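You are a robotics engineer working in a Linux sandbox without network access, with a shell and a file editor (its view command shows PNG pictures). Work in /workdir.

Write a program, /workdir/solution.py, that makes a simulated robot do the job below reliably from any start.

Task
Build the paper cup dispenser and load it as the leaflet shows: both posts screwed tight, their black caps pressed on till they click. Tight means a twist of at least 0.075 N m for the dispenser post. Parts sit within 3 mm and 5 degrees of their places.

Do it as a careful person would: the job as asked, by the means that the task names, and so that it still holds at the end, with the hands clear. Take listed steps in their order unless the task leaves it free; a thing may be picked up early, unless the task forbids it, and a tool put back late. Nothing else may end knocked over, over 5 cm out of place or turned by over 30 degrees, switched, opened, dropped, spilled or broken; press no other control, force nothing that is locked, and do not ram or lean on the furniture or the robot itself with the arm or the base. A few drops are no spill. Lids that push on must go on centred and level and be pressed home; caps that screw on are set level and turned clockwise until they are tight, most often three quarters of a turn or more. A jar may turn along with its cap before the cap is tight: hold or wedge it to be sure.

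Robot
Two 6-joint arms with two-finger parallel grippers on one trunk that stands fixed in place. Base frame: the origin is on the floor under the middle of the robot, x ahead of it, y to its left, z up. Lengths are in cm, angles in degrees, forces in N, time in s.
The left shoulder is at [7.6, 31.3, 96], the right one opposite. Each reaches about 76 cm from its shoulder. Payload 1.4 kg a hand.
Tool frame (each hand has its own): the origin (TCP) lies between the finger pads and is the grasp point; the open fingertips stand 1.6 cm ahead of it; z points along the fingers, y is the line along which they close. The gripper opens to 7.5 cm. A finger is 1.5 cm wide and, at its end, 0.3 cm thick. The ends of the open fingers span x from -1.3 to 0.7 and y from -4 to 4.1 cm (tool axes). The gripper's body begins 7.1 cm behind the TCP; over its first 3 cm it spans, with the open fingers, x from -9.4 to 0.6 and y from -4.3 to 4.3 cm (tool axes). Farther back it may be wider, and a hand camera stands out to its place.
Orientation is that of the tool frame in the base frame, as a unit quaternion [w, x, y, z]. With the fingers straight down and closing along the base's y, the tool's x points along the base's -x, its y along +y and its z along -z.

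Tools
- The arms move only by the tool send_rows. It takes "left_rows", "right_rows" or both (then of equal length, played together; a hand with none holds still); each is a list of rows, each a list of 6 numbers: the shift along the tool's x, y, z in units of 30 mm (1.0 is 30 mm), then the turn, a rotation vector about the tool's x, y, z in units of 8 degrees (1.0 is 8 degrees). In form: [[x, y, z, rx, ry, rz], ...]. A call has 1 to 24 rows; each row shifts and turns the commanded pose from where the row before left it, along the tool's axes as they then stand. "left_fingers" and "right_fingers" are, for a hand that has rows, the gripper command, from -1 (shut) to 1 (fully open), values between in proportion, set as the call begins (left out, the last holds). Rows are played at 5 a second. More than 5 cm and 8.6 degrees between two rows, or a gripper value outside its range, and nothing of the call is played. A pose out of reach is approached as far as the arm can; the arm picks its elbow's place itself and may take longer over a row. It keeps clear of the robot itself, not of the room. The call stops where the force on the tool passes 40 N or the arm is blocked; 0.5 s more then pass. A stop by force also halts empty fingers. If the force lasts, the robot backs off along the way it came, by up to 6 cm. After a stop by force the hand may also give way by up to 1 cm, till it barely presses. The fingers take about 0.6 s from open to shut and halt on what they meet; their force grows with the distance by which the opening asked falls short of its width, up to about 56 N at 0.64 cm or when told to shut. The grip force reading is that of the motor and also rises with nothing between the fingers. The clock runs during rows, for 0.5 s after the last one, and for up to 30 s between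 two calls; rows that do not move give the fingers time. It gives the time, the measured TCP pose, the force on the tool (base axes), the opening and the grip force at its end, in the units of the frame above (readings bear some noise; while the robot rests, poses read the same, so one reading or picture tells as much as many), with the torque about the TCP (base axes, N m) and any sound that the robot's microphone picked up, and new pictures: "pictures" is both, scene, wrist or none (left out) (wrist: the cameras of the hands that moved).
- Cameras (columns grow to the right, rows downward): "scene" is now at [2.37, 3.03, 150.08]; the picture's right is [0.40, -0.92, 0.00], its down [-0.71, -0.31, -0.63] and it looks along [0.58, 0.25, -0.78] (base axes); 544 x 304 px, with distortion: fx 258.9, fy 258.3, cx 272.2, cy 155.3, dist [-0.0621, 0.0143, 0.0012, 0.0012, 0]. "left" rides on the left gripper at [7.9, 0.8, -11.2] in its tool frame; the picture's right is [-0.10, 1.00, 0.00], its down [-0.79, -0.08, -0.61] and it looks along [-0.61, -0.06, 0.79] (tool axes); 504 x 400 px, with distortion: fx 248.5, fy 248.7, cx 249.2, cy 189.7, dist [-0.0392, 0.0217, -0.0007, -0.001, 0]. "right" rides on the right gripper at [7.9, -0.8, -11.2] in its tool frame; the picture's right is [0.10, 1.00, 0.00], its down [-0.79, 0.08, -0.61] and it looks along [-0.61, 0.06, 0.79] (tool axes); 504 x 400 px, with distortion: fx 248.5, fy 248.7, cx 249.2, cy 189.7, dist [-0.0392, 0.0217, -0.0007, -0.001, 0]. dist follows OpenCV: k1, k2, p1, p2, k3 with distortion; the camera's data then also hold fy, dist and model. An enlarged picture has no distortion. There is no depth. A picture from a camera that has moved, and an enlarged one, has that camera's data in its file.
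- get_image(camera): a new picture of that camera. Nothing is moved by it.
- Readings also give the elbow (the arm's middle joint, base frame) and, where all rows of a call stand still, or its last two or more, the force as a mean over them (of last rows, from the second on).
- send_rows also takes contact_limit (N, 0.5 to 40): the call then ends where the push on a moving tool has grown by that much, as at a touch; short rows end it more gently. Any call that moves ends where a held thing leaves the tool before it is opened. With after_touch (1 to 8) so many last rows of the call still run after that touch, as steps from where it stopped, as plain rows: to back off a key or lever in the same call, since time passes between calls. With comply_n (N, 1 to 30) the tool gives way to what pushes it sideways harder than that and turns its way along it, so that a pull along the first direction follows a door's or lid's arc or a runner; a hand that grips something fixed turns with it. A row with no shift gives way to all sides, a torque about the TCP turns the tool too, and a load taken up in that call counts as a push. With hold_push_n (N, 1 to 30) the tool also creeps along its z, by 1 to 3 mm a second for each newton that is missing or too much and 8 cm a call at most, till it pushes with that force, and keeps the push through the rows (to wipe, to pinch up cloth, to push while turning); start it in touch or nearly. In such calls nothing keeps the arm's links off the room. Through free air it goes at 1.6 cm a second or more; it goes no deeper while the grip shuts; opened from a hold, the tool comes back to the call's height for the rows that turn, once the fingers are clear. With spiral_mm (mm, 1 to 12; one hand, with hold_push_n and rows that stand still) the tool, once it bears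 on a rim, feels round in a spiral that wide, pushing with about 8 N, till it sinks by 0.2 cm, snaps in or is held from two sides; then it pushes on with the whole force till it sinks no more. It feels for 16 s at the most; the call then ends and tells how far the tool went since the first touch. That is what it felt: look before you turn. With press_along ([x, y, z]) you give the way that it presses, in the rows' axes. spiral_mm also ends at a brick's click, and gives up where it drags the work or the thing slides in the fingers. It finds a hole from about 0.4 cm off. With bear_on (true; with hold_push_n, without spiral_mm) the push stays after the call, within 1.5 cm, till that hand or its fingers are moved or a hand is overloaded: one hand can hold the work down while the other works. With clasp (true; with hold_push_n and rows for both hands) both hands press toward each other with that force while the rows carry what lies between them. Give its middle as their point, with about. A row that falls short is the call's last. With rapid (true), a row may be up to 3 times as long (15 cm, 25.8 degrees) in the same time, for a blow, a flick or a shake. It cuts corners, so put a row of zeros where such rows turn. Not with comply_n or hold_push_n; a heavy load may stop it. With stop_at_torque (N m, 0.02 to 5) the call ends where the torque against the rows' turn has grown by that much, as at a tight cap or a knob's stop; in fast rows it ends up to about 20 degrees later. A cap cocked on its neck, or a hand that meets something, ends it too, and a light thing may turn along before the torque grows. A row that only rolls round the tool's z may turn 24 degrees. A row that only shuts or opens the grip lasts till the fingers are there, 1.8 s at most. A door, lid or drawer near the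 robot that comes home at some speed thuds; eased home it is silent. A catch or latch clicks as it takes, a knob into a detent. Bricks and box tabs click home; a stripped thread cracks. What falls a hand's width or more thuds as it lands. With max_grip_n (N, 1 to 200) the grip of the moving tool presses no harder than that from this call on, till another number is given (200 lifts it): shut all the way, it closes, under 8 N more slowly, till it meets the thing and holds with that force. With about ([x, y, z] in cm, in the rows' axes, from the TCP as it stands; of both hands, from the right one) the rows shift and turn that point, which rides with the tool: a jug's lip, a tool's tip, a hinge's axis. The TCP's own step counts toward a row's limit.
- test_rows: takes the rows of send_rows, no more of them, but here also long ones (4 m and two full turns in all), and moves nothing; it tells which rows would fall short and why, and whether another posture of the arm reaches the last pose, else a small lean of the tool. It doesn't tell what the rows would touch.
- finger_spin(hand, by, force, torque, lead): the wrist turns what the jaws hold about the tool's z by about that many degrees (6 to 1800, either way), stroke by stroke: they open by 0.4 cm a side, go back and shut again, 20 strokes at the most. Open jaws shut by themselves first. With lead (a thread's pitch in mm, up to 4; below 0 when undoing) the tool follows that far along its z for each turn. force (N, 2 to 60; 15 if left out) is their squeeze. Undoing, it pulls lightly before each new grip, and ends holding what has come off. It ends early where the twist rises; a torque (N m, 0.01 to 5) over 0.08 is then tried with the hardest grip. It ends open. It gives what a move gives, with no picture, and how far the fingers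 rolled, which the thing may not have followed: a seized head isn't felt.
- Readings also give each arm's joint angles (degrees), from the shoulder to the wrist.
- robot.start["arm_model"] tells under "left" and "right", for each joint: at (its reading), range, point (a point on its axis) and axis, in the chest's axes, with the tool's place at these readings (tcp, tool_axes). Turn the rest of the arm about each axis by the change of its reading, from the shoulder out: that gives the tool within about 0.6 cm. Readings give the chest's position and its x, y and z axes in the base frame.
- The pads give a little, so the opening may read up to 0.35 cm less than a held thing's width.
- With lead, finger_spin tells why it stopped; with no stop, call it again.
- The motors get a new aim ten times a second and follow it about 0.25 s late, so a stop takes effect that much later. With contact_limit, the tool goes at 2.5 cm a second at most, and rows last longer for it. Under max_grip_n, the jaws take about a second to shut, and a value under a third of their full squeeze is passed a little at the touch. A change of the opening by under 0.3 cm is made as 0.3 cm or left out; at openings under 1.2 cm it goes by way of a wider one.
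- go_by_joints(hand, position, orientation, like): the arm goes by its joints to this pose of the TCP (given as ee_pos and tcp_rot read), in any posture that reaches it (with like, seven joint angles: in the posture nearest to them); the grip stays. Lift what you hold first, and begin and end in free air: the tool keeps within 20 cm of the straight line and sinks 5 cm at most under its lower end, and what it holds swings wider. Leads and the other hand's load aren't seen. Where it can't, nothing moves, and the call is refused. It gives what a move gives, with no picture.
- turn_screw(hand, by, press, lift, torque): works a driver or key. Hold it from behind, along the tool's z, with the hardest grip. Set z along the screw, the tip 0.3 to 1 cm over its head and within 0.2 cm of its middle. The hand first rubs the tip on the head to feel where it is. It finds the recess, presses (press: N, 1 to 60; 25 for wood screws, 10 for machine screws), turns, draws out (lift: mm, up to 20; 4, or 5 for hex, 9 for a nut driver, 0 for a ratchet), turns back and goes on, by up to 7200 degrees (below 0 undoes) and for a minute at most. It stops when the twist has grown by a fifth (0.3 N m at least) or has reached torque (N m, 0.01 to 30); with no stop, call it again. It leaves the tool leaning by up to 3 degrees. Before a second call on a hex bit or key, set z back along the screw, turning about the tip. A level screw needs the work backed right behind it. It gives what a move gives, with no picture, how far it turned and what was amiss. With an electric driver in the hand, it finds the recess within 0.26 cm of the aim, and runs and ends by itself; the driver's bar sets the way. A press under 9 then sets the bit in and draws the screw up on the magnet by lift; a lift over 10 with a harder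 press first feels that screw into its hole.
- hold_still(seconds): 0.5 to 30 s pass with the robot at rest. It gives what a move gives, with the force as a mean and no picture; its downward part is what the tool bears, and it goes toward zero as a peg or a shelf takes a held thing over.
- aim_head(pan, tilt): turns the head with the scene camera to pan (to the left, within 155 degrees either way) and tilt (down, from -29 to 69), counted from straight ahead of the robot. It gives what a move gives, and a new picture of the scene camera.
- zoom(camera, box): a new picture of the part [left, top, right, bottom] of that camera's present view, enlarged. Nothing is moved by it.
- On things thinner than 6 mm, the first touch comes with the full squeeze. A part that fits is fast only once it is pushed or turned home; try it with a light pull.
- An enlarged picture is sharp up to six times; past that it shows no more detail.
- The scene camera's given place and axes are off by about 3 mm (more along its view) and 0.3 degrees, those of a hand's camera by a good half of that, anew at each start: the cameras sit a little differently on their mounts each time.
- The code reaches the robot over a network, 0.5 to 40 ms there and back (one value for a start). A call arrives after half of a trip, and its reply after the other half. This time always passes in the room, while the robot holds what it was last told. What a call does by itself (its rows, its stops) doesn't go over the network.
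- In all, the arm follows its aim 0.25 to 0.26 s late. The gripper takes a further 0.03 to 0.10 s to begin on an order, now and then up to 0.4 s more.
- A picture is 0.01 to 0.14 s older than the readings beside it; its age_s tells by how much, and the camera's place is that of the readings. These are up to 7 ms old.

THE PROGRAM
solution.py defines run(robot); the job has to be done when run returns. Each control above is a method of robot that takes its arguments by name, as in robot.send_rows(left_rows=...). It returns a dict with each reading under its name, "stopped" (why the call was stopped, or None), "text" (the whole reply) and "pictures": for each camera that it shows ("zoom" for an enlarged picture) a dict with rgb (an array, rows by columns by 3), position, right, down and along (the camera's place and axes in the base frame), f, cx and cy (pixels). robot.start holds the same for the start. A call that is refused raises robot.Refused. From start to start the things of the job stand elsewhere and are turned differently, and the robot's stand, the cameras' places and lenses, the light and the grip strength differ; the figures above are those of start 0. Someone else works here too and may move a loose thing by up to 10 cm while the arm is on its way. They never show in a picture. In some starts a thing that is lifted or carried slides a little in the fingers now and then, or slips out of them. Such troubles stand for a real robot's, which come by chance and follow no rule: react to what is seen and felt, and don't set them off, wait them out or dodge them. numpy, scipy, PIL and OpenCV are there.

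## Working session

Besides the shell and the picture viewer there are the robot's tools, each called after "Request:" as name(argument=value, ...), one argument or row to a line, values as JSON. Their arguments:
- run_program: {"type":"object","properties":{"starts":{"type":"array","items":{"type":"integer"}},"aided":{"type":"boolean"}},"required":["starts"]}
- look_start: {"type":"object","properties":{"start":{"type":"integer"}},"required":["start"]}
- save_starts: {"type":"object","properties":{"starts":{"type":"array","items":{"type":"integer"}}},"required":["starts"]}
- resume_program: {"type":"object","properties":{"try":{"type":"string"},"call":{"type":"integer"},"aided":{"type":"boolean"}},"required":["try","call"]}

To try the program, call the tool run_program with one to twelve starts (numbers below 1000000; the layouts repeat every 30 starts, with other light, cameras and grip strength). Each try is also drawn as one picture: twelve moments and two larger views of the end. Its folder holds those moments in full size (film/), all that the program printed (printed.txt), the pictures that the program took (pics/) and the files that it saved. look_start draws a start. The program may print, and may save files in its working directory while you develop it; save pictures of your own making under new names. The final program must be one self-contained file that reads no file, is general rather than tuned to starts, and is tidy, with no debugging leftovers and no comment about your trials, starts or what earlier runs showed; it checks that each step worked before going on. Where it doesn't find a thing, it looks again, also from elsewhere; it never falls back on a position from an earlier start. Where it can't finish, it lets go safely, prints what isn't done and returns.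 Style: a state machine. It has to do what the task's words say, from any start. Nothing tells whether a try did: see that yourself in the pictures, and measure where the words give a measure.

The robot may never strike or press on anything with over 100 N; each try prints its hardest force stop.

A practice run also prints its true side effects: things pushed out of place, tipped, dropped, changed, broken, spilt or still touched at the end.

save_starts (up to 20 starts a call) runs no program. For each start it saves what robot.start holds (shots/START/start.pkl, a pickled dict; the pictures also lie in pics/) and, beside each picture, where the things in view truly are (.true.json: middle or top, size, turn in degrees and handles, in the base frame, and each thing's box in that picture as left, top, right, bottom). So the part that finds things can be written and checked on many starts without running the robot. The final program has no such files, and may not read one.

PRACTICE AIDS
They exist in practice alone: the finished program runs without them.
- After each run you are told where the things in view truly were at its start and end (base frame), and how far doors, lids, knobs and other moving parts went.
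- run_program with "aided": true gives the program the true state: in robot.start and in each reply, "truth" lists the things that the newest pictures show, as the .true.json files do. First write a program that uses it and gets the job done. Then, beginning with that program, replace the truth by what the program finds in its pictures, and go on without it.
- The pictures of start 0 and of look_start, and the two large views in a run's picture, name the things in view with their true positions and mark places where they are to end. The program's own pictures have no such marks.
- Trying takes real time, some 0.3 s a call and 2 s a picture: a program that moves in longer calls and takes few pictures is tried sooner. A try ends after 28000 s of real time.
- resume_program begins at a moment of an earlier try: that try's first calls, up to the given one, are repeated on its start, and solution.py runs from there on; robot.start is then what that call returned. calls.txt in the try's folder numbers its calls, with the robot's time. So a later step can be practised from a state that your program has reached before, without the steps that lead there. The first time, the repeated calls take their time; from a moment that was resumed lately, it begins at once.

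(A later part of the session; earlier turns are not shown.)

```bash
cd /workdir; cat src/00_head.py src/10_geometry.py src/20_shapes.py
```

```text
"""Builds and loads the paper cup dispenser."""
import collections
import contextlib
import functools
import itertools
import math

import cv2
import numpy as np
from numpy.linalg import norm
from scipy import ndimage
from scipy.sparse.csgraph import dijkstra
from scipy.spatial import ConvexHull
from scipy.spatial.distance import cdist
from scipy.spatial.transform import Rotation
# ---------------------------------------------------------------- geometry
# Lengths are in cm and angles in degrees. A pose is a 4x4 matrix.


def vec(*values):
    return np.array(values, float)


def unit(v):
    return np.asarray(v, float) / max(norm(v), 1e-9)


def turn(rotvec):
    """Rotation matrix of a rotation vector."""
    return cv2.Rodrigues(np.radians(np.asarray(rotvec, float)))[0]


def rotvec(matrix):
    return Rotation.from_matrix(matrix).as_rotvec(degrees=True)


def turn_x(angle):
    return turn((angle, 0, 0))


def turn_y(angle):
    return turn((0, angle, 0))


def turn_z(angle):
    return turn((0, 0, angle))


def swing(a, b):
    """The shortest rotation that takes direction a to direction b."""
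    axis = np.cross(unit(a), unit(b))
    if norm(axis) < 1e-7:
        axis = np.cross(a, (0.6, 0.8, 0.0))
    return turn(unit(axis) * angle_between(a, b))


def angle_between(a, b):
    return math.degrees(math.acos(np.clip(unit(a) @ unit(b), -1, 1)))


def azimuth(v):
    return math.degrees(math.atan2(v[1], v[0]))


def heading(angle):
    return vec(math.cos(math.radians(angle)), math.sin(math.radians(angle)), 0)


def wrap(angle, period=360):
    return (angle + period / 2) % period - period / 2


def pose(position=(0, 0, 0), rotation=None):
    out = np.eye(4)
    out[:3, 3] = position
    if rotation is not None:
        out[:3, :3] = rotation
    return out


def inverse(p):
    return pose(-p[:3, :3].T @ p[:3, 3], p[:3, :3].T)


def apply(p, points):
    return np.asarray(points, float) @ p[:3, :3].T + p[:3, 3]


def shifted(p, offset):
    return pose(p[:3, 3] + offset, p[:3, :3])


def raised(p, height):
    return shifted(p, vec(0, 0, height))


def twist(step):
    """Pose of a small step: shift, then rotation vector."""
    return pose(step[:3], turn(step[3:]))


def untwist(p):
    return np.r_[p[:3, 3], rotvec(p[:3, :3])]


def blend(a, b, share):
    delta = rotvec(a[:3, :3].T @ b[:3, :3])
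    return pose(a[:3, 3] + share * (b[:3, 3] - a[:3, 3]), a[:3, :3] @ turn(share * delta))


def gap(a, b):
    """Distance and angle between two poses."""
    return norm(a[:3, 3] - b[:3, 3]), norm(rotvec(a[:3, :3].T @ b[:3, :3]))


def lean(p):
    """How far a pose's z axis is from upright."""
    return angle_between(p[:3, 2], UP)


UP = vec(0, 0, 1)
FINGERS_DOWN = np.diag([-1.0, 1.0, -1.0])


def tool_pose(position, bearing=0.0, tilt=0.0, bank=0.0):
    """Fingers down, the camera on the side opposite to bearing, tips tilted toward bearing."""
    return pose(position, turn_z(bearing) @ turn_y(-tilt) @ turn_x(bank) @ FINGERS_DOWN)
# ---------------------------------------------------------------- shapes
# A shape is a list of solids. Each solid tells how far points are from it and which edges
# it shows to an eye.

CELL = 0.025


def distance_grid(outlines, holes=(), border=1.5):
    """Signed distance to a plane figure on a grid, and the grid's origin."""
    low = np.vstack(outlines).min(0) - border
    size = ((np.vstack(outlines).max(0) + border - low) / CELL).astype(int) + 1
    mask = np.zeros(size[::-1], np.uint8)
    for figures, value in ((outlines, 1), (holes, 0)):
        for figure in figures:
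            cv2.fillPoly(mask, [np.round((figure - low) / CELL * 16).astype(np.int32)], value, shift=4)
    grid = ndimage.distance_transform_edt(1 - mask) - ndimage.distance_transform_edt(mask)
    return (grid * CELL).astype(np.float32), low


def grid_distance(grid, low, a, b):
    column, row = (a - low[0]) / CELL + 0.5, (b - low[1]) / CELL + 0.5
    c, r = np.clip(column, 0, grid.shape[1] - 1), np.clip(row, 0, grid.shape[0] - 1)
    return grid[r.astype(int), c.astype(int)] + np.hypot(column - c, row - r) * CELL


def circle(x, y, radius, start=0.0, end=360.0, count=48):
    a = np.radians(np.linspace(start, end, count, endpoint=end - start < 360))
    return np.c_[x + radius * np.cos(a), y + radius * np.sin(a)]


def along_outline(outline, z, spacing):
    """Evenly spaced points and tangents on a closed outline."""
    closed = np.vstack([outline, outline[:1]])
    sides = np.diff(closed, axis=0)
    length = np.r_[0, np.cumsum(norm(sides, axis=1))]
    count = max(8, int(length[-1] / spacing))
    s = (np.arange(count) + 0.5) * length[-1] / count
    points = np.c_[np.interp(s, length, closed[:, 0]), np.interp(s, length, closed[:, 1]), np.full(count, z)]
    return points, np.c_[sides[np.searchsorted(length, s) - 1], np.zeros(count)]


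class Lathe:
    """A solid of revolution. The profile lists (radius, z); edges are those of its corners that show."""
    clear = False

    def __init__(self, profile, edges=None, at=(0.0, 0.0)):
        self.profile, self.at = np.array(profile, float), vec(*at, 0)
        self.rings = self.profile if edges is None else self.profile[list(edges)]
        self.rings = self.rings[self.rings[:, 0] > 0]
        self.grid, self.origin = distance_grid([self.profile, self.profile * (-1, 1)])
        radius = self.profile[:, 0].max()
        self.low = self.at + (-radius, -radius, self.profile[:, 1].min())
        self.high = self.at + (radius, radius, self.profile[:, 1].max())
        self.corners = np.vstack([np.c_[circle(*at, r, count=24), np.full(24, z)] for r, z in self.profile])

    def distance(self, p):
        radius = np.hypot(p[..., 0] - self.at[0], p[..., 1] - self.at[1])
        return grid_distance(self.grid, self.origin, radius, p[..., 2])

    def edges(self, eye, spacing):
        for radius, z in self.rings:
            a = np.linspace(0, 2 * np.pi, max(10, int(2 * np.pi * radius / spacing)), endpoint=False)
            yield (self.at + np.c_[radius * np.cos(a), radius * np.sin(a), np.full(len(a), z)],
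                   np.c_[-np.sin(a), np.cos(a), np.zeros(len(a))])
        eye = eye - self.at
        for (r0, z0), (r1, z1) in zip(self.profile, self.profile[1:]):
            if z1 - z0 < 0.3 or min(r0, r1) <= 0:
                continue
            cosine = (r0 + (r1 - r0) / (z1 - z0) * (eye[2] - z0)) / max(norm(eye[:2]), 1e-6)
            if abs(cosine) >= 1:
                continue
            count = max(2, int((z1 - z0) / spacing))
            share = (np.arange(count)[:, None] + 0.5) / count
            for sign in (-1, 1):
                out = heading(azimuth(eye) + sign * math.degrees(math.acos(cosine)))
                line = (r1 - r0) * out + (z1 - z0) * UP
                yield self.at + r0 * out + z0 * UP + share * line, np.tile(line, (count, 1))


class Glass(Lathe):
    """A clear tube. Only those edges show that have both their faces to one side, and they all run with that side alike."""
    clear = True

    def edges(self, eye, spacing):
        for points, tangents in super().edges(eye, spacing):
            outward, normals = points * (1, 1, 0), np.cross(tangents, eye - points)
            to_wall = np.sign(self.profile.mean(0) - np.c_[norm(outward, axis=1), points[:, 2]])
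            side = np.sign((normals * outward).sum(1)) * to_wall[:, 0] + np.sign(normals[:, 2]) * to_wall[:, 1]
            yield points[side != 0], (tangents * side[:, None])[side != 0]


class Slab:
    """A flat figure with holes, between two heights."""
    clear = False

    def __init__(self, outline, holes, bottom, top):
        self.outlines, self.bottom, self.top = [outline] + list(holes), bottom, top
        self.grid, self.origin = distance_grid([outline], holes)
        self.low, self.high = np.r_[outline.min(0), bottom], np.r_[outline.max(0), top]
        self.corners = np.vstack([np.c_[outline, np.full(len(outline), z)] for z in (bottom, top)])

    def distance(self, p):
        flat = grid_distance(self.grid, self.origin, p[..., 0], p[..., 1])
        upright = np.maximum(self.bottom - p[..., 2], p[..., 2] - self.top)
        return np.where((flat > 0) & (upright > 0), np.hypot(flat, upright), np.maximum(flat, upright))

    def edges(self, eye, spacing):
        for outline in self.outlines:
            for z in (self.bottom, self.top):
                yield along_outline(outline, z, spacing)


class Hull:
    """The convex hull of some points. It hides things and is in the way, but has no edges to fit."""
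    clear = False

    def __init__(self, corners):
        self.corners = np.array(corners, float)
        self.planes = np.unique(ConvexHull(self.corners).equations.round(5), axis=0)
        self.low, self.high = self.corners.min(0), self.corners.max(0)

    def distance(self, p):
        return (p @ self.planes[:, :3].T + self.planes[:, 3]).max(-1)

    def edges(self, eye, spacing):
        return ()


class Balls:
    """Some spheres, given as rows of x, y, z and radius."""
    clear = False

    def __init__(self, balls):
        self.balls = balls
        self.low, self.high = (balls[:, :3] - balls[:, 3:]).min(0), (balls[:, :3] + balls[:, 3:]).max(0)

    def distance(self, p):
        return (cdist(p.reshape(-1, 3), self.balls[:, :3]) - self.balls[:, 3]).min(1).reshape(p.shape[:-1])


def box(x, y, z):
    return Hull(list(itertools.product(x, y, z)))


def rounded_rectangle(length, width, radius):
    x, y = length / 2 - radius, width / 2 - radius
    corners = ((x, y, 0), (-x, y, 90), (-x, -y, 180), (x, -y, 270))
    return np.vstack([circle(cx, cy, radius, a, a + 90, 9) for cx, cy, a in corners])


def blocked(points, eye, solid, margin):
    """Which points the solid hides from the eye; all in the solid's own frame."""
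    ray = eye - points
    length = norm(ray, axis=1)
    ray = ray / length[:, None]
    pad = max(margin, 0)
    safe = np.where(np.abs(ray) < 1e-6, 1e-6, ray)
    a, b = (solid.low - pad - points) / safe, (solid.high + pad - points) / safe
    enter = np.maximum(np.minimum(a, b).max(1), 0.03)
    leave = np.minimum(np.maximum(a, b).min(1), length)
    hit = np.flatnonzero(leave > enter)
    out = np.zeros(len(points), bool)
    if len(hit):
        t = enter[hit, None] + (leave - enter)[hit, None] * np.linspace(0.01, 1, 28) ** 1.5
        out[hit] = (solid.distance(points[hit, None] + t[..., None] * ray[hit, None]) < margin).any(1)
    return out


class Body:
    """Something with a pose in its parent's frame, and perhaps a shape."""

    def __init__(self, name, local, shape=(), parent=None):
        self.name, self.local, self.shape, self.parent = name, local, shape, parent

    @property
    def pose(self):
        return self.local if self.parent is None else self.parent.pose @ self.local

    @property
    def position(self):
        return self.pose[:3, 3]

    def put(self, world, parent=None):
        self.parent = parent
        self.local = world.copy() if parent is None else inverse(parent.pose) @ world

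    def basis(self):
        """The steps of the body that its terms in the filter stand for."""
        return np.eye(6)

    def correct(self, change):
        self.local = self.local @ twist(change)

    def corners(self, heights=None):
        """The corners of the box round the body, or round its stretch between two heights."""
        ranges = np.c_[np.min([s.low for s in self.shape], 0), np.max([s.high for s in self.shape], 0)]
        return apply(self.pose, list(itertools.product(ranges[0], ranges[1], heights or ranges[2])))

    def rides_on(self, other):
        return self is other or (self.parent is not None and self.parent.rides_on(other))

    def distance(self, points):
        local = apply(inverse(self.pose), points)
        return np.min([solid.distance(local) for solid in self.shape], axis=0)

    def hides(self, points, eye, margin):
        back = inverse(self.pose)
        points, eye = apply(back, points), apply(back, eye)
        out = np.zeros(len(points), bool)
        for solid in self.shape:
            if not solid.clear:
                out |= blocked(points, eye, solid, margin)
        return out


def skin_and_core(shape):
    """Points spread over a shape's surface, and a few spread over its inside."""
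    low, high = np.min([s.low for s in shape], 0), np.max([s.high for s in shape], 0)
    lines = [np.linspace(a, b, int((b - a) / 0.15) + 2) for a, b in zip(low, high)]
    grid = np.stack(np.meshgrid(*lines), -1).reshape(-1, 3)
    depth = np.min([solid.distance(grid) for solid in shape], 0)
    skin, core = grid[np.abs(depth) < 0.07], grid[depth < max(0.5 * depth.min(), -0.3)]
    skin = skin[np.argsort(-norm(skin - (low + high) / 2, axis=1))]
    skin = skin[np.unique(np.floor(skin / 0.9), axis=0, return_index=True)[1]]
    return skin, np.random.default_rng(0).choice(core, 48)
```

```bash
cd /workdir; cat src/25_parts.py src/30_fit.py
```

```text
# ---------------------------------------------------------------- the parts
# Each part has its origin in the middle of its underside as the leaflet has it, and z up.

TABLE = 73.0
POST_SPAN = 5.2
PAD, FINGERTIP, NAIL = vec(0, 0, 0), vec(0.15, 0, 0.9), vec(0.15, 0, 1.2)  # the points of the tool that take long, short and low things

Grasp = collections.namedtuple('Grasp', 'tool width opening cost')

# Heights of a part's origin over the foot's on its way down: where it meets each rim that may hold it up, where it
# is past all of them and can't fall off, the highest at which the hand may let go, and where it ends.
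Fitting = collections.namedtuple('Fitting', 'rims caught released seat')
Rim = collections.namedtuple('Rim', 'height slack level', defaults=(0.04, 0))  # the level of the part that meets it

# Colours as logarithms of brightness, green over red and blue over green, against the table's: mean and spread.
GREEN = ((-0.5, 0.44, -0.28), (0.5, 0.1, 0.08))
CREAM = ((0.25, -0.017, -0.04), (0.35, 0.02, 0.018))
PAPER = ((0.2, -0.015, -0.015), (0.3, 0.03, 0.03))
WHITE = ((0.25, 0.01, 0.0), (0.2, 0.035, 0.03))
CHALK = ((-0.1, 0.05, 0.02), (0.35, 0.025, 0.035))
BLUE = ((-0.8, 0.42, 0.7), (0.5, 0.15, 0.25))
GREY = ((-0.6, 0.08, 0.03), (0.35, 0.08, 0.07))
BLACK = ((-1.35, 0.05, 0.06), (0.5, 0.09, 0.08))
SHADED_BLACK = ((-2.3, 0.05, 0.04), (0.5, 0.12, 0.12))
STEEL = ((-0.4, 0.1, -0.04), (0.35, 0.12, 0.09))
GLASS = ((-0.2, 0.11, 0.0), (0.35, 0.04, 0.04))
GLASS_ON_GREEN = ((-0.4, 0.3, -0.13), (0.3, 0.07, 0.05))


def grasps(places, tilts, width, opening, point):
    """Grasps at some places on a part, each given as a position, a bearing and a cost."""
    return [Grasp(tool_pose(place, bearing, tilt) @ pose(-point), width, opening, cost + (tilt / 90) ** 2)
            for place, bearing, cost in places for tilt in tilts]


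def round_grasps(costs, width, opening, point=PAD, widest=98):
    """Grasps across a round part, given as costs by height, at all tilts up to the widest."""
    return grasps([((0, 0, z), 0, cost) for z, cost in costs.items()], np.arange(-widest, widest + 1, 7), width, opening, point)


def wall_grasps(radius, z, angles, width, cost):
    """Pinches of a ring's wall, with one finger inside it."""
    places = [(radius * heading(angle) + z * UP, angle + side, cost) for angle in angles for side in (-90, 90)]
    return grasps(places, np.arange(-14, 57, 7), width, width + 1.8, FINGERTIP)


def plate_grasps(bore):
    """Grasps by an ear or by the ring: deep ones for a plate on its supports, shallow ones for one that lies flat."""
    out = []
    for z, cost in ((0.4, 0), (1.08, 1)):
        out += grasps([((-5, 0, z), 0, cost), ((5.2, 0, z), 0, cost + 0.3)], np.arange(-28, 57, 7), 2.6, 4.6, FINGERTIP)
        out += wall_grasps((bore + 3.6) / 2, z, (70, 90, 110), 3.6 - bore, cost + 0.8)
    return out


def ring_plate(bore, hole):
    ear, ring = 1.3, 3.6
    neck = math.degrees(math.asin(ear / ring))
    half = np.vstack([circle(POST_SPAN, 0, ear, -90, 90, 17), circle(0, 0, ring, neck, 180 - neck, 33)])
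    holes = [circle(0, 0, bore, count=72), circle(POST_SPAN, 0, hole), circle(-POST_SPAN, 0, hole)]
    return [Slab(np.vstack([half, -half]), holes, 0, 0.8)]


def stud(x):
    return Lathe([(0, 1.2), (0.3, 1.2), (0.3, 2.22), (0, 2.3)], at=(x, 0))


class Kind:
    """A kind of thing: its shape and colours, the tilts and heights at which it can rest, how it is held and how it is fitted."""

    def __init__(self, name, shape, colours, tilts=(0,), lifts=(0,), count=1, flips=False, holds=(), grip=0, fitting=None):
        self.name, self.shape, self.colours, self.tilts, self.count = name, shape, colours, tilts, count
        self.grasps, self.grip, self.fitting = holds, grip, fitting
        self.round = isinstance(shape[0], Lathe)
        self.height = max(solid.high[2] for solid in shape)
        self.size = norm(shape[0].high - shape[0].low)
        self.step = np.clip(self.size / 30, 0.25, 1.2)  # of the grid on which it is sought
        self.turns = [pose(rotation=turn_z(angle)) for angle in range(0, 360, 10 if self.round else 180)]
        self.sides = [pose()] + ([self.flip] if flips else [])
        self.skin, self.core = skin_and_core(shape)
        self.rests = [raised(self.rest(tilt), lift) for tilt in tilts for lift in lifts]

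    @property
    def flip(self):
        return pose((0, 0, self.height), turn_x(180))

    def rest(self, tilt):
        """The pose at which it rests, at some tilt, with its middle over the origin."""
        tilted = pose(rotation=turn_x(tilt)) @ pose((0, 0, -self.height / 2))
        return raised(tilted, -min(apply(tilted, solid.corners)[:, 2].min() for solid in self.shape))

    def yaws(self, rest, step):
        """Turns about the upright that make a rest look different, so far apart that its ends move by a step."""
        level = abs(rest[2, 2]) > 0.99
        span = 180 if level or (abs(rest[2, 2]) < 0.01 and len(self.sides) > 1) else 360
        return [0] if level and self.round else np.linspace(0, span, int(math.radians(span) * self.size / step), endpoint=False)


LEAFLET = Kind('leaflet', [Slab(rounded_rectangle(42, 30.4, 0.1), [], 0, 0.3)], [PAPER], tilts=(60,))
BOARD = Kind('board', [Slab(rounded_rectangle(22, 27, 0.2), [], 0, 0.8)], [GREEN], count=2)
FOOT = Kind('foot', [Slab(rounded_rectangle(15.2, 9.6, 2), [], 0, 1.2), stud(POST_SPAN), stud(-POST_SPAN)], [CREAM])
POST = Kind('post', [Lathe([(0, 0), (0.9, 0), (0.9, 7.2), (0.6, 7.2), (0.6, 16.4), (0.4, 16.4), (0.4, 18.6), (0, 18.6)])],
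            [STEEL, GLASS_ON_GREEN, GREEN], tilts=(0, 90), count=2,
            holds=round_grasps({8.6: 0.1, 10.4: 0, 12.2: 0, 13.7: 0.2, 15.2: 0.4}, 1.2, 3.6)
            + round_grasps({8.6: 2, 12.2: 2}, 1.2, 3.6, NAIL, 140), grip=35,
            fitting=Fitting([Rim(2.3)], 1.9, 1.6, 1.2))
BLUE_PLATE = Kind('blue plate', ring_plate(2.65, 0.65), [BLUE], lifts=(0, 0.8), flips=True,
                  holds=plate_grasps(2.65), grip=60, fitting=Fitting([Rim(19.8, 0.08), Rim(17.6)], 17.0, 13.0, 8.4))
COLLAR = Kind('collar', [Lathe([(2.3, 0), (2.55, 0), (2.55, 0.8), (3.05, 0.8), (3.05, 2.2), (2.8, 2.2), (2.8, 1.2), (2.3, 1.2)])],
              [GREY], tilts=(0, 180),
              holds=round_grasps({1.9: 0}, 6.1, 7.5, FINGERTIP) + wall_grasps(2.9, 2.28, [90], 0.3, 0.5), grip=20,
              fitting=Fitting([Rim(9.2)], 8.8, 8.4, 8.4))
TUBE = Kind('tube', [Glass([(2.52, 0), (2.75, 0), (2.75, 10), (2.52, 10)])],
            [GLASS, GLASS_ON_GREEN], tilts=(0, 74, 90), flips=True,
            holds=round_grasps({5.5: 0.2, 7.0: 0, 8.2: 0, 9.0: 0.3}, 5.5, 7.5), grip=20, fitting=Fitting([Rim(10.6)], 10.1, 9.6, 9.6))
WHITE_PLATE = Kind('white plate', ring_plate(2.82, 0.45), [WHITE], lifts=(0, 0.8), flips=True,
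                   holds=plate_grasps(2.82), grip=60, fitting=Fitting([Rim(19.8)], 18.6, 17.6, 17.6))
CAP = Kind('cap', [Lathe([(0.42, 0), (0.85, 0), (0.85, 1.64), (0.5, 2), (0, 2), (0, 1.4), (0.42, 1.4)], edges=(0, 1, 2, 3))],
           [BLACK, SHADED_BLACK], tilts=(0, 90, 180), count=2,
           holds=round_grasps({1.35: 0}, 1.7, 3.7, FINGERTIP) + round_grasps({1.0: 0.5}, 1.7, 3.7, NAIL, 154), grip=60,
           fitting=Fitting([Rim(19.8)], 19.2, 18.55, 18.4))
CUPS = Kind('cups', [Lathe([(0, 0), (1.65, 0), (2.25, 4.3), (2.42, 4.3), (2.42, 11.2), (2.2, 11.2), (1.6, 7), (0, 7)], edges=(1, 3, 4, 5))],
            [CHALK], tilts=(0, 72, 90, 180),
            holds=round_grasps({7.0: 0.6, 8.6: 0.3, 10.0: 0}, 4.84, 7.2) + round_grasps({5.6: 1}, 4.84, 7.2, widest=154), grip=12,
            fitting=Fitting([Rim(19.6, 0.2), Rim(15.3, 0.06, 4.3)], 14.6, 14.0, 5.4))
LID = Kind('lid', [Lathe([(0, 0), (2.48, 0), (2.48, 0.7), (2.75, 0.7), (2.75, 1), (0.68, 1.3), (0.68, 1.8), (0.85, 1.8), (0.85, 2.8), (0, 2.8)],
                         edges=(1, 3, 4, 7, 8))],
           [BLUE], tilts=(0, 136, 180),
           holds=round_grasps({2.4: 0}, 1.7, 3.7, FINGERTIP), grip=60, fitting=Fitting([Rim(19.6)], 19.3, 19.05, 18.9))
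KINDS = [LEAFLET, BOARD, FOOT, BLUE_PLATE, LID, WHITE_PLATE, CUPS, COLLAR, CAP, TUBE, POST]  # the plainest to see first


class Part(Body):
    """A thing of some kind. Its parent is None on the table, else the hand or the foot that carries it."""

    def __init__(self, kind, local):
        super().__init__(kind.name, local, kind.shape)
        self.kind, self.located, self.score = kind, False, 0

    @property
    def middle(self):
        return apply(self.pose, (0, 0, self.kind.height / 2))
# ---------------------------------------------------------------- fitting shapes to pictures

CHANNELS = np.float32([[0.58, -1.8, -1.0], [0.58, 1.8, -1.0], [0.58, 0, 2.0]])  # brightness and two hues, which bear less noise


class Picture:
    """An undistorted picture and the body of the camera that took it."""

    def __init__(self, data, camera, blockers=()):
        self.rgb, self.f, self.centre = data['rgb'], data['f'], vec(data['cx'], data['cy']) - 0.5
        self.camera, self.blockers = camera, list(blockers)
        self.size = vec(self.rgb.shape[1], self.rgb.shape[0])
        level = max(float(np.percentile(self.rgb[::4, ::4], 75)), 40.0)
        self.smooth = cv2.GaussianBlur(np.sqrt((self.rgb.astype(np.float32) + 6) / level) * 100 @ CHANNELS, (0, 0), 0.9)
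        self.noise = 0.15 + float(np.median(norm(np.diff(self.smooth[::5], axis=1), axis=2)))

    def project(self, points):
        local = apply(inverse(self.camera.pose), points)
        return local[..., :2] / np.maximum(local[..., 2:], 0.5) * self.f + self.centre

    def ray(self, pixels):
        flat = (np.asarray(pixels, float) - self.centre) / self.f
        return np.concatenate([flat, np.ones_like(flat[..., :1])], -1) @ self.camera.pose[:3, :3].T

    def on_level(self, pixels, z):
        """Where the rays through these pixels meet the level z."""
        eye, ray = self.camera.position, self.ray(pixels)
        return eye + ray * ((z - eye[2]) / ray[..., 2:])

    def inside(self, pixels, border=3):
        return ((pixels > border) & (pixels < self.size - 1 - border)).all(-1)

    def sample(self, image, pixels):
        pixels = pixels.astype(np.float32)
        return cv2.remap(image, pixels[..., 0], pixels[..., 1], cv2.INTER_LINEAR, borderMode=cv2.BORDER_REPLICATE)


class Outline:
    """The edge points of one body that one picture should show."""

    def __init__(self, picture, body, others=(), pitch=7.0, screened=True):
        self.picture, self.body = picture, body
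        place, camera = body.pose, picture.camera.pose
        eye = camera[:3, 3]
        middle = apply(place, (body.shape[0].low + body.shape[0].high) / 2)
        spacing = np.clip(pitch * norm(middle - eye) / picture.f, 0.08, 1.5)
        curves = [c for solid in body.shape for c in solid.edges(apply(inverse(place), eye), spacing)]
        points = apply(place, np.vstack([c[0] for c in curves]))
        tangents = np.vstack([c[1] for c in curves]) @ place[:3, :3].T
        keep = np.flatnonzero(picture.inside(picture.project(points)) & ((points - eye) @ camera[:3, 2] > 2))
        keep = keep[~body.hides(points[keep], eye, -0.03)]
        for other in others:
            if other is not body:
                keep = keep[~other.hides(points[keep], eye, -0.03)]
        for other in picture.blockers if screened else ():
            keep = keep[~other.hides(points[keep], eye, 0.25)]
        self.curve = np.concatenate([np.full(len(c[0]), i) for i, c in enumerate(curves)])[keep]
        self.points, tangents = points[keep], tangents[keep]
        self.pixels = picture.project(self.points)
        along = picture.project(self.points + 0.01 * tangents / norm(tangents, axis=1)[:, None]) - self.pixels
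        self.along = along / np.maximum(norm(along, axis=1), 1e-9)[:, None]
        self.across = self.along[:, ::-1] * (1, -1)
        local = apply(inverse(camera), self.points)
        self.scale = picture.f / local[:, 2]
        pull = np.c_[self.across, -(self.across * local[:, :2]).sum(1) / local[:, 2]]
        self.pull = (pull * self.scale[:, None]) @ camera[:3, :3].T

    def __len__(self):
        return len(self.points)

    def jacobian(self, body):
        """Pixels that each point moves across its edge for a step of the body, in the body's axes."""
        sign = int(self.body.rides_on(body)) - int(self.picture.camera.rides_on(body))
        place = body.pose
        moment = np.radians(np.cross(self.points - place[:3, 3], self.pull))
        return sign * np.c_[self.pull @ place[:3, :3], moment @ place[:3, :3]]

    def strength(self, reach):
        """Edge strength, from 0 to 1, at whole pixel steps across each point."""
        steps = np.arange(-reach - 1, reach + 2)[None, :, None]
        grid = self.pixels[:, None] + steps * self.across[:, None]
        rows = [self.picture.sample(self.picture.smooth, grid + k * self.along[:, None]) for k in (-2.5, 0, 2.5)]
        mean = (rows[0] + rows[1] + rows[2]) / 3
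        slope = norm(mean[:, 2:] - mean[:, :-2], axis=2) / 2
        slope = np.maximum(slope - norm(rows[2] - rows[0], axis=2)[:, 1:-1] / 8, 0)
        return slope * self.picture.inside(grid[:, 1:-1], 1) / self.picture.noise

    def candidates(self, reach, count):
        """Offsets and weights of the strongest edges across each point."""
        slope = self.strength(reach)
        left, mid, right = slope[:, :-2], slope[:, 1:-1], slope[:, 2:]
        peaks = np.where((mid > left) & (mid >= right), mid, 0)
        best = np.argsort(-peaks, axis=1)[:, :count]
        left, mid, right, peaks = (np.take_along_axis(a, best, 1) for a in (left, mid, right, peaks))
        fine = np.clip(0.5 * (right - left) / np.maximum(2 * mid - left - right, 1e-6), -0.5, 0.5)
        peaks = np.maximum(peaks - 0.7, 0)
        return best + 1 - reach + fine, peaks / (peaks + 2.0)


def coarse_search(jacobian, start, offsets, weights, reach):
    """Looks, by sampling, for the step that puts most points on edges."""
    rng = np.random.default_rng(0)
    thin = slice(None, None, 1 + len(jacobian) // 500)
    jacobian, offsets, weights = jacobian[thin], offsets[thin], weights[thin]
    _, effect, ways = np.linalg.svd(jacobian, full_matrices=False)
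    ways = ways[:max(1, (effect > 0.6 * math.sqrt(len(jacobian))).sum())]
    jacobian, start = (jacobian @ ways.T).astype(np.float32), ways @ start
    steps = np.arange(-reach, reach + 1)
    rows = np.arange(len(jacobian)) * len(steps)
    seeds, spread, blur = -start[None], 1.15, max(reach / 9, 1.5)
    for count, kept in ((4000, 24), (2400, 12), (1500, 6), (1200, 1)):
        table = (weights[..., None] * np.exp(-0.5 * ((steps - offsets[..., None]) / blur) ** 2)).max(1)
        table = table - 0.5 * table.mean(1, keepdims=True)
        table[:, [0, -1]] = 0
        trials = seeds[np.arange(count) % len(seeds)] + spread * rng.standard_normal((count, len(start)))
        trials[:len(seeds)] = seeds
        moves = np.clip(np.rint(trials.astype(np.float32) @ jacobian.T).astype(int) + reach, 0, 2 * reach)
        score = table.ravel()[moves + rows].mean(1) - 0.002 * ((trials + start) ** 2).sum(1)
        seeds = trials[np.argsort(-score)[:kept]]
        spread, blur = spread * 0.36, max(blur * 0.62, 1.2)
    return seeds[0] @ ways


class Fit:
    """Moves the loose bodies until the edges of the parts lie on the edges in the pictures.

    root is a square root of the covariance of the loose bodies' poses, each in its own axes.
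    """

    def __init__(self, pictures, parts, loose, root, others=(), search=True):
        self.pictures, self.parts, self.others = pictures, parts, list(parts) + [o for o in others if o not in parts]
        self.loose, self.root = loose, root
        self.priors = [body.local.copy() for body in loose]
        self.state = np.zeros(root.shape[1])
        self.covariance = np.eye(len(self.state))
        self.outlines, self.support = [], np.zeros(0)
        for reach in ([None] if search else []) + [9, 5]:
            self.improve(reach)

    def improve(self, reach):
        outlines = [Outline(picture, part, self.others) for picture in self.pictures for part in self.parts]
        self.outlines = outlines = [o for o in outlines if len(o) > 3]
        if not outlines:
            return
        jacobian = np.vstack([np.hstack([o.jacobian(body) for body in self.loose]) for o in outlines]) @ self.root
        search = reach is None
        if search:
            reach = int(np.clip(2.8 * np.percentile(norm(jacobian, axis=1), 85), 9, 110))
        found = [o.candidates(reach, 3 + reach // 9) for o in outlines]
        offsets, weights = np.vstack([f[0] for f in found]), np.vstack([f[1] for f in found])
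        scale = np.concatenate([o.scale for o in outlines])
        step = coarse_search(jacobian, self.state, offsets, weights, reach) if search else 0 * self.state
        floor = 0.6 + 0.012 * scale
        for width in np.geomspace(max(reach / 22, 2.5) if reach > 5 else 1.2, 0.5, 9):
            spread = np.hypot(floor, width)
            miss = offsets - (jacobian @ step)[:, None]
            share = weights * np.exp(-0.5 * (miss / spread[:, None]) ** 2)
            self.support = share.max(1)
            share /= share.sum(1, keepdims=True) + 0.12
            trust = share.sum(1) / spread ** 2 * 0.4
            normal = (jacobian.T * trust) @ jacobian + np.eye(len(step))
            push = jacobian.T @ ((share * miss).sum(1) / spread ** 2 * 0.4) - self.state - step
            step = step + np.linalg.solve(normal, push)
        self.state, self.covariance = self.state + step, np.linalg.inv(normal)
        for body, prior, change in zip(self.loose, self.priors, (self.root @ self.state).reshape(-1, 6)):
            body.local = prior @ twist(change)

    def match(self, body=None):
        """Mean support, from 0 to 1, that the pictures give to a part's edges, and how many points show."""
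        if not self.outlines:
            return 0.0, 0
        mine = np.concatenate([np.full(len(o), body in (None, o.body)) for o in self.outlines])
        return (float(self.support[mine].mean()) if mine.any() else 0.0), int(mine.sum())

    def undo(self):
        for body, prior in zip(self.loose, self.priors):
            body.local = prior


class Belief:
    """A Kalman filter over the poses of all bodies: hands, cameras and parts."""
    JITTER = vec(0.008, 0.008, 0.008, 0.03, 0.03, 0.03)

    def __init__(self):
        self.slots, self.covariance = {}, np.zeros((0, 0))

    def reset(self, body, spread):
        """Forgets what was known of a body. spread is a covariance or a list of standard deviations."""
        if body not in self.slots:
            self.slots[body] = slice(len(self.covariance), len(self.covariance) + len(spread))
            self.covariance = np.pad(self.covariance, (0, len(spread)))
        self.scale(body, np.zeros(len(spread)))
        self.loosen(body, spread)

    def scale(self, body, factors):
        self.covariance[self.slots[body]] *= factors[:, None]
        self.covariance[:, self.slots[body]] *= factors

    def loosen(self, body, spread):
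        slot = self.slots[body]
        self.covariance[slot, slot] += np.diag(np.square(spread)) if np.ndim(spread) == 1 else spread

    def mapping(self, bodies):
        out = np.zeros((len(bodies), 6, len(self.covariance)))
        for rows, body in zip(out, bodies):
            rows[:, self.slots[body]] = body.basis()
        return out.reshape(6 * len(bodies), -1)

    def fit(self, pictures, parts, others=(), search=True):
        """Fits parts to pictures. The result counts only once it is accepted."""
        seen = list(parts) + [picture.camera for picture in pictures]
        loose = [body for body in self.slots if any(s.rides_on(body) for s in seen)]
        mapping = self.mapping(loose)
        variances, ways = np.linalg.eigh(mapping @ self.covariance @ mapping.T + np.diag(np.tile(self.JITTER, len(loose)) ** 2))
        fit = Fit(pictures, parts, loose, ways * np.sqrt(variances), others, search)
        fit.gain = self.covariance @ mapping.T @ ways / np.sqrt(variances)
        return fit

    def accept(self, fit):
        fit.undo()
        change = fit.gain @ fit.state
        self.covariance = self.covariance - fit.gain @ (np.eye(len(fit.state)) - fit.covariance) @ fit.gain.T
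        for body, slot in self.slots.items():
            body.correct(change[slot])
```

```bash
cd /workdir; cat src/35_scan.py src/60_bench.py
```

```text
# ---------------------------------------------------------------- finding things

Sighting = collections.namedtuple('Sighting', 'score part')
BENCH = (vec(14, -62), vec(94, 62))  # the corners of the area in which things are sought
DIRECTIONS = 8
COARSE = 6  # pixels to a cell of a mask
SURE, DOUBTFUL = 0.3, 0.16  # scores of sightings


def area_grid(area, step):
    return np.stack(np.meshgrid(*[np.arange(a, b, step) for a, b in zip(*area)], [TABLE]), -1).reshape(-1, 3)


def floor_under(points, things):
    """The height of the table, or of a board or the foot, under each of some points."""
    out = np.full(len(points), TABLE)
    for thing in things:
        if thing.kind in (BOARD, FOOT):
            slab, local = thing.shape[0], apply(inverse(thing.pose), points)
            out[grid_distance(slab.grid, slab.origin, local[:, 0], local[:, 1]) < 0] = TABLE + slab.top
    return out


def spread_of(part, axes, point, spreads):
    """A square root of the covariance of a part's pose, from spreads along some axes and about them through a point."""
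    shifts = np.vstack([part.pose[:3, :3].T @ axes, np.zeros((3, 3))])
    ways = np.c_[shifts, screws(part.pose, np.tile(point, (3, 1)), axes.T)] * spreads
    ways[5] *= not part.kind.round
    return ways


def rest_spread(part, shift=None):
    """The spread of a thing that has just been sighted at rest."""
    kind = part.kind
    shift, lift = shift or 0.2 + kind.size / 70, 0.3 if kind.grasps else 0.02
    tilt = 6 if kind.round else 2 if kind.grasps or kind is LEAFLET else 0.1
    return spread_of(part, np.eye(3), part.middle, (shift, shift, lift, tilt, tilt, 3 + 30 / kind.size))


def likeness(tones, colours):
    """How well, from 0 to 1, some tones suit one of some colours."""
    misses = [(((tones - np.float32(mean)) / np.float32(spread)) ** 2).sum(-1) for mean, spread in colours]
    return 1 / (1 + 0.25 * np.min(misses, 0)) ** 2


class Scan:
    """The colours and the edges of one picture, made ready for a search."""

    def __init__(self, picture, known):
        self.picture, self.known, self.masks = picture, known, {}
        logs = np.log(cv2.GaussianBlur(picture.rgb.astype(np.float32), (0, 0), 1.2) + 4)
        self.tones = np.stack([logs.mean(2), logs[..., 1] - logs[..., 0], logs[..., 2] - logs[..., 1]], -1)
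        spots = area_grid((vec(28, -45), vec(70, 45)), 1.5)
        spots = spots[self.shows(spots, self.covered(picture.blockers))]
        on_board = floor_under(spots, [thing for thing in known if thing.kind is BOARD]) > TABLE
        self.tones -= np.median(self.values(self.tones, spots) - np.outer(on_board, GREEN[0]), 0) if len(spots) else 0
        self.scale = picture.f / (np.median(norm(spots - picture.camera.position, axis=1)) if len(spots) else 50)

    def slopes(self):
        """Edge strength, from 0 to 1, in each of some directions."""
        across, down = (cv2.Sobel(self.picture.smooth, -1, *order, scale=0.125 / self.picture.noise) for order in ((1, 0), (0, 1)))
        squares = [np.einsum('ijk,ijk->ij', a, b) for a, b in ((across, across), (across, down), (down, down))]
        weights = [(math.cos(a) ** 2, math.sin(2 * a), math.sin(a) ** 2) for a in np.arange(DIRECTIONS) * np.pi / DIRECTIONS]
        slopes = np.sqrt(np.abs(np.tensordot(np.float32(weights), squares, 1)))
        slopes = np.maximum(slopes - np.roll(slopes, DIRECTIONS // 2, 0) - 0.5, 0)
        return slopes / (slopes + 1.5)

    def covered(self, bodies):
        """A coarse mask of the pixels that some bodies fill."""
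        picture, eye = self.picture, self.picture.camera.position
        pixels = np.stack(np.meshgrid(*[np.arange(COARSE / 2, side + COARSE / 2, COARSE) for side in picture.size]), -1)
        for body in bodies:
            if body not in self.masks:
                self.masks[body] = body.hides(eye + 150 * picture.ray(pixels.reshape(-1, 2)), eye, 0.1).reshape(pixels.shape[:2])
        return sum((self.masks[body] for body in bodies), np.zeros(pixels.shape[:2], np.uint8)) > 0

    def shows(self, points, mask):
        pixels = self.picture.project(points)
        out = self.picture.inside(pixels)
        columns, rows = (pixels[out] // COARSE).astype(int).T
        out[out] = ~mask[rows, columns]
        return out

    def values(self, image, points, *layer):
        columns, rows = np.moveaxis(np.clip(self.picture.project(points) + 0.5, 0, self.picture.size - 1).astype(int), -1, 0)
        return image[(*layer, rows, columns)]

    def prepare(self, kind):
        """Gets ready for one kind. The hands, the known parts and the rims of boards and foot are masked."""
        self.mask = self.covered(self.picture.blockers + [thing for thing in self.known if thing.kind.grasps])
        self.free = cv2.resize(np.float32(~self.mask), None, fx=COARSE, fy=COARSE, interpolation=cv2.INTER_NEAREST)
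        for thing in self.known:
            if thing.kind in (BOARD, FOOT):
                for pixel in Outline(self.picture, thing, pitch=2, screened=False).pixels:
                    cv2.circle(self.free, np.rint(pixel).astype(int).tolist(), 3, 0, -1)
        self.blur = int(0.5 * kind.step * self.scale) * 2 + 3
        self.colours = likeness(self.tones, kind.colours)
        slopes = self.slopes * self.free[:self.tones.shape[0], :self.tones.shape[1]]
        self.edges = np.array([cv2.dilate(layer, np.ones((self.blur, self.blur))) for layer in slopes])
        self.hints = cv2.blur(self.colours * cv2.blur(self.edges.max(0), (2 * self.blur,) * 2), (self.blur,) * 2)
        self.edges -= 0.6 * cv2.blur(self.edges.mean(0), (5 * self.blur,) * 2)

    def colour(self, part):
        """How well a part's colour suits it and stands out from what is around it, and the share of it that shows."""
        core = apply(part.pose, part.kind.core)
        shown = self.shows(core, self.mask)
        if not shown.any():
            return 0, 0
        corners, ways = self.picture.project(apply(part.pose, part.shape[0].corners)), circle(0, 0, 1, count=20)
        around = corners[(corners @ ways.T).argmax(0)] + ways * 0.6 * self.picture.f / norm(part.middle - self.picture.camera.position)
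        inside, spread = self.values(self.tones, core[shown]), np.multiply(part.kind.colours[0][1], 0.4)
        blends = likeness(self.picture.sample(self.tones, around[None]), [(np.median(inside, 0), spread)]).mean()
        return likeness(inside, part.kind.colours).mean() * max(1 - 1.3 * blends, 0.03), shown.mean()

    def edginess(self, part, shifts):
        """The strength of the edges along a part's outline, for each of some shifts of it and each point that shows."""
        outline = Outline(self.picture, part, pitch=max(part.kind.size * self.scale / 18, 3), screened=False)
        ways = np.rint(np.arctan2(outline.across[:, 1], outline.across[:, 0]) * DIRECTIONS / np.pi).astype(int) % DIRECTIONS
        shown = self.shows(outline.points, self.mask) if len(shifts) == 1 else slice(None)
        return self.values(self.edges, outline.points[shown] + shifts[:, None], ways[shown])

    def guesses(self, kind, spots):
        """Parts, resting on some of the spots, that suit both colours and edges, the best first."""
        spots, out = spots[self.picture.inside(self.picture.project(spots))], []
        reach = int(0.5 * kind.size * self.scale) | 1
        hints = cv2.dilate(self.hints, np.ones((reach, reach)))
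        for rest in kind.rests:
            likely = spots[self.values(hints, spots + apply(rest, (0, 0, kind.height / 2))) > 0.2]
            blocks = np.floor(likely[:, :2] / max(kind.size, 10)) @ (1, 100)
            for block, yaw in itertools.product(np.unique(blocks), kind.yaws(rest, 3 * kind.step)):
                near = likely[blocks == block]
                part, shifts = Part(kind, pose(near.mean(0), turn_z(yaw)) @ rest), near - near.mean(0)
                colour = self.values(self.colours, apply(part.pose, kind.core[:20]) + shifts[:, None]).mean(1)
                shifts, colour = shifts[colour > 0.3], colour[colour > 0.3]
                if len(shifts):
                    edges = self.edginess(part, shifts)
                    scores = edges.sum(1) / (edges.shape[1] + 4) * np.sqrt(colour)
                    out += [(scores[k], Part(kind, shifted(part.pose, shifts[k]))) for k in np.argsort(-scores)[:3]]
        return [part for _, part in sorted(out, key=lambda guess: -guess[0])]

    def front_edge(self, before):
        """The x of the table's front edge: the first long line across the picture, from some x toward the robot."""
        xs, ys = np.arange(before, BENCH[0][0], -0.1), np.linspace(-35, 35, 140)
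        lines = np.stack(np.broadcast_arrays(xs[:, None, None] + np.linspace(-0.06, 0.06, 41)[:, None] * ys, ys, TABLE), -1)
        strength = self.values(self.slopes, lines, DIRECTIONS // 2).mean(2).max(1)
        return xs[np.argmax(strength > 0.35)] if strength.max() > 0.35 else xs[-1]


class Search:
    """Looks for things at rest in some pictures that were taken at one moment, the first by the scene camera."""

    def __init__(self, pictures, known, front=BENCH[0][0]):
        self.pictures, self.known, self.front = pictures, known, front
        self.scans = [Scan(picture, known) for picture in pictures]

    def is_free(self, part):
        """Whether a part is on the table, before the leaflet and inside no known thing."""
        core, eye = apply(part.pose, part.kind.core), self.pictures[0].camera.position
        clashes = [thing.hides(core, eye, -0.05) if thing.kind is LEAFLET else thing.distance(core) < 0.1
                   for thing in self.known if thing.kind is not BOARD]
        return part.middle[0] > self.front and all(clash.mean() < 0.25 for clash in clashes)

    def colour(self, part):
        """How well the colours suit a part. One that shows in a single picture of several counts less."""
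        values, shares = np.transpose([scan.colour(part) for scan in self.scans])
        shown = min(shares.sum() / (0.5 * len(shares)), 1)
        return np.prod(values ** (shares / shares.sum())) * shown if shown else 0.0

    def promise(self, part):
        """A quick score of a guess, by all pictures."""
        colour = self.colour(part)
        if colour < 0.08 or not self.is_free(part):
            return 0.0
        edges = np.hstack([scan.edginess(part, np.zeros((1, 3))) for scan in self.scans])
        return edges.sum() / (edges.size + 4) * math.sqrt(colour)

    def judge(self, part):
        """Fits a part to the pictures and gives a score for the result."""
        fit, scans = Fit(self.pictures, [part], [part], rest_spread(part), self.known), dict(zip(self.pictures, self.scans))
        free = np.concatenate([[]] + [scans[o.picture].values(scans[o.picture].free, o.points) for o in fit.outlines])
        support = fit.support @ free / (len(free) + 3) if len(free) else 0
        return support * math.sqrt(self.colour(part)) * self.is_free(part) * (1 - lean(part.pose) / 1500)

    def prepare(self, kind):
        for scan in self.scans:
            scan.prepare(kind)

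    def find(self, kind):
        """The best sighting of a kind that is none of the known things."""
        spots = area_grid((vec(self.front, BENCH[0][1]), BENCH[1]), kind.step)
        spots[:, 2] = floor_under(spots, self.known)
        self.prepare(kind)
        sightings = [Sighting(0, None)]
        for scan in self.scans:
            guesses = distinct(scan.guesses(kind, spots)[:1500], 150, 0.08, 10)
            for part in distinct(sorted(guesses, key=self.promise, reverse=True), 8, 0.2, 25):
                sightings.append(Sighting(self.judge(part), part))
            best = max(sightings, key=lambda sighting: sighting.score)
            if best.score > SURE:
                break
        return best


def distinct(parts, count, share, angle):
    """The first so many parts that differ from those before them by a share of their size or by some angle."""
    out, middles, axes = [], np.zeros((0, 3)), np.zeros((0, 3))
    for part in parts:
        axis = part.pose[:3, 2 if part.kind.round else 0]
        alike = (norm(middles - part.middle, axis=1) < 0.3 + share * part.kind.size) & (axes @ axis > math.cos(math.radians(angle)))
        if not (alike & (np.abs(middles[:, 2] - part.middle[2]) < 0.5)).any():
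            out.append(part)
            middles, axes = np.vstack([middles, part.middle]), np.vstack([axes, axis])
        if len(out) == count:
            break
    return out
# ---------------------------------------------------------------- keeping track of the things

CAMERAS = ('scene', 'left', 'right')
OVERVIEW = np.array([(x, y, z) for x, z, half in ((22, 73, 54), (80, 73, 56), (66, 93, 50)) for y in (-half, 0, half)], float)
SEEN = 0.26  # the support that a thing's edges have at least if it is there


class Setback(Exception):
    """Something didn't work out, and things have to be found anew."""


class Bench:
    """Knows where the things are, and keeps that knowledge up to date by looking."""

    def __init__(self, link):
        self.link, self.belief = link, link.belief
        self.parts = [Part(kind, pose(rotation=turn_z(90))) for kind in KINDS for _ in range(kind.count)]
        self.foot, self.front = self.of(FOOT)[0], None

    def of(self, kind):
        return [part for part in self.parts if part.kind is kind]

    @property
    def things(self):
        """The things whose places are known."""
        return [part for part in self.parts if part.located and (part.parent is not self.foot or self.foot.located)]

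    @property
    def missing(self):
        return [part for part in self.parts if not part.located and part.kind not in (LEAFLET, BOARD)]

    def besides(self, part):
        return [thing for thing in self.things if not thing.rides_on(part)]

    def place(self, part, where, parent, root):
        """Takes a part to be at a pose, with a spread given as the square root of a covariance."""
        part.put(where, parent)
        part.located, part.score = True, 0
        self.belief.reset(part, root @ root.T)

    def pictures(self, *views):
        return [self.link.picture(*view) for view in views]

    def panorama(self, camera):
        return self.link.panorama(camera, OVERVIEW, 3 if camera == 'scene' else 2)

    def correct(self, pictures, expected=()):
        """Corrects all poses by some pictures, unless a thing that they should show isn't there."""
        fit = self.belief.fit(pictures, self.things)
        for part in expected:
            support, count = fit.match(part)
            if count > 15 and support < 0.8 * SEEN:
                fit.undo()
                part.located = False
                raise Setback('the %s is not where it was' % part.name)
        self.belief.accept(fit)
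        return fit

    def best_of(self, pictures, part, starts, spread):
        """Fits a part from several poses, of which the first is the likeliest, and leaves it at the best."""
        results = []
        for start in starts:
            part.put(start, part.parent)
            support, count = Fit(pictures, [part], [part], spread(part), self.things).match()
            results.append((support * count / (count + 5) * (0.87 if results else 1), part.local))
        score, part.local = max(results, key=lambda result: result[0])
        return score

    # ------------------------------------------------------------ things on the table

    def survey(self):
        """Looks with all cameras for the things whose places aren't known."""
        wholes, panoramas = self.pictures(*[(camera,) for camera in CAMERAS]), [self.panorama(camera) for camera in CAMERAS]
        self.complete(wholes[:1], [LEAFLET])
        search = self.complete(panoramas[:1], [BOARD, FOOT])
        if self.things:
            self.front = self.front or search.scans[0].front_edge(min(thing.corners()[:, 0].min() for thing in self.things) - 1)
            for pictures in (wholes[:1], wholes[1:2], wholes[2:], panoramas):
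                self.correct(pictures)
            self.complete(panoramas, KINDS[2:])

    def complete(self, pictures, kinds):
        known = self.things
        search = Search(pictures, known, self.front or BENCH[0][0])
        for part in self.parts:
            if part.kind in kinds and not part.located:
                sighting = search.find(part.kind)
                if sighting.score > (SURE if part.kind in (LEAFLET, BOARD) else DOUBTFUL):
                    twins = [sighting.part.pose @ turned for turned in part.kind.turns]
                    part.put(min(twins, key=lambda twin: gap(twin, part.pose)[1]) if part is self.foot else twins[0])
                    self.place(part, part.pose, None, rest_spread(part, 0.6))
                    known[:] = self.things
                    self.belief.accept(self.belief.fit(pictures, [part], known))
        return search

    def check(self):
        """Forgets the places of the things that the scene camera no longer sees there."""
        search = Search([self.panorama('scene')], self.things)
        built = [thing for thing in self.things if thing.rides_on(self.foot)]
        for part in self.things:
            if part is self.foot and len(built) > 1:
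                fit = self.belief.fit(search.pictures, built, self.things)
                fit.undo()
                part.score = fit.match()[0]
                part.located = part.score > 0.7 * SEEN
            elif part.parent is None and part.kind is not LEAFLET:
                search.known[:] = self.besides(part)
                search.prepare(part.kind)
                twin = Part(part.kind, part.pose)
                score = search.judge(twin)
                hidden = search.scans[0].colour(part)[1] < 0.5
                if not hidden and (score < 0.5 * part.score or score < 0.1 or norm(twin.middle - part.middle) > 0.8):
                    part.located = False
                part.score = score * (not hidden)

    def examine(self, part):
        """Makes sure, in enlarged pictures, that a part is there and which way round it lies."""
        kind, starts = part.kind, [part.pose]
        pictures = self.pictures(*[(camera, part.corners()) for camera in CAMERAS])
        if kind.round and len(kind.sides) == 1:
            starts.append(part.pose @ kind.flip)
        if kind is CAP:
            turned = [pose(rotation=turn_z(yaw)) @ rest for rest in kind.rests for yaw in kind.yaws(rest, 1.2)]
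            starts += [shifted(start, part.middle - apply(start, (0, 0, kind.height / 2))) for start in turned]
        part.located = self.best_of(pictures, part, starts, rest_spread) > SEEN
        if part.located:
            self.place(part, part.pose, None, rest_spread(part))
            self.correct(pictures)

    # ------------------------------------------------------------ things in the hand and on the foot

    def expect_slip(self, part, size=1.0):
        root = size * slip_spread(part)
        self.belief.loosen(part, root @ root.T)

    def find_in_hand(self, arm, *cameras):
        """Finds how the part sits in the fingers, even after a slide, and tells whether it could."""
        part, tool = arm.held, arm.pose @ pose(FINGERTIP / 2)
        pictures = self.pictures(*[(camera, part.corners()) for camera in (arm.side, *cameras)])
        steps = [np.zeros(6)] + [sign * step for sign in (-1, 1) for step in np.diag((0.8, 0, 0.8, 0, 12, 0))[[0, 2, 4]]]
        starts = [tool @ twist(step) @ inverse(tool) @ part.pose for step in steps + [2.2 * step for step in steps[1:]]]
        if not part.kind.round:
            pivot = pose(tool[:3, 3], part.pose[:3, :3])
            starts += [pivot @ pose(rotation=turn_z(yaw)) @ inverse(pivot) @ part.pose for yaw in (-24, -12, 12, 24)]
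        before = part.local
        found = self.best_of(pictures, part, starts, lambda held: 2 * slip_spread(held)) > 0.7 * SEEN
        if not found:
            part.local = before
        self.place(part, part.pose, arm.hand, slip_spread(part))
        self.correct(pictures)
        return found

    def find_on_foot(self, part, place, cameras):
        """Looks for a part at its place on the foot and on the way down there, and tells whether it is there."""
        fitting = part.kind.fitting
        heights = [0] + [0.4 * step for step in range(1, 3)] + list(np.arange(1.4, fitting.rims[0].height - fitting.seat + 0.8, 0.8))
        starts = [self.foot.pose @ raised(place, height) for height in heights]
        part.put(starts[0], self.foot)
        part.located = False
        pictures = self.pictures(*[(camera, part.corners((-1, heights[-1] + part.kind.height))) for camera in cameras])
        self.correct(pictures)
        part.located = self.best_of(pictures, part, starts, seat_spread) > 0.8 * SEEN
        if part.located:
            self.place(part, part.pose, self.foot, seat_spread(part))
            self.correct(pictures)
        return part.located


def slip_spread(part):
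    tool = part.parent.pose
    return spread_of(part, tool[:3, :3], apply(tool, FINGERTIP / 2), (0.15, 0.07, 0.15, 1.5, 2.2, 1.5))


def seat_spread(part):
    return spread_of(part, np.eye(3), part.position, (0.1, 0.1, 0.2, 2.5, 2.5, 1))
```

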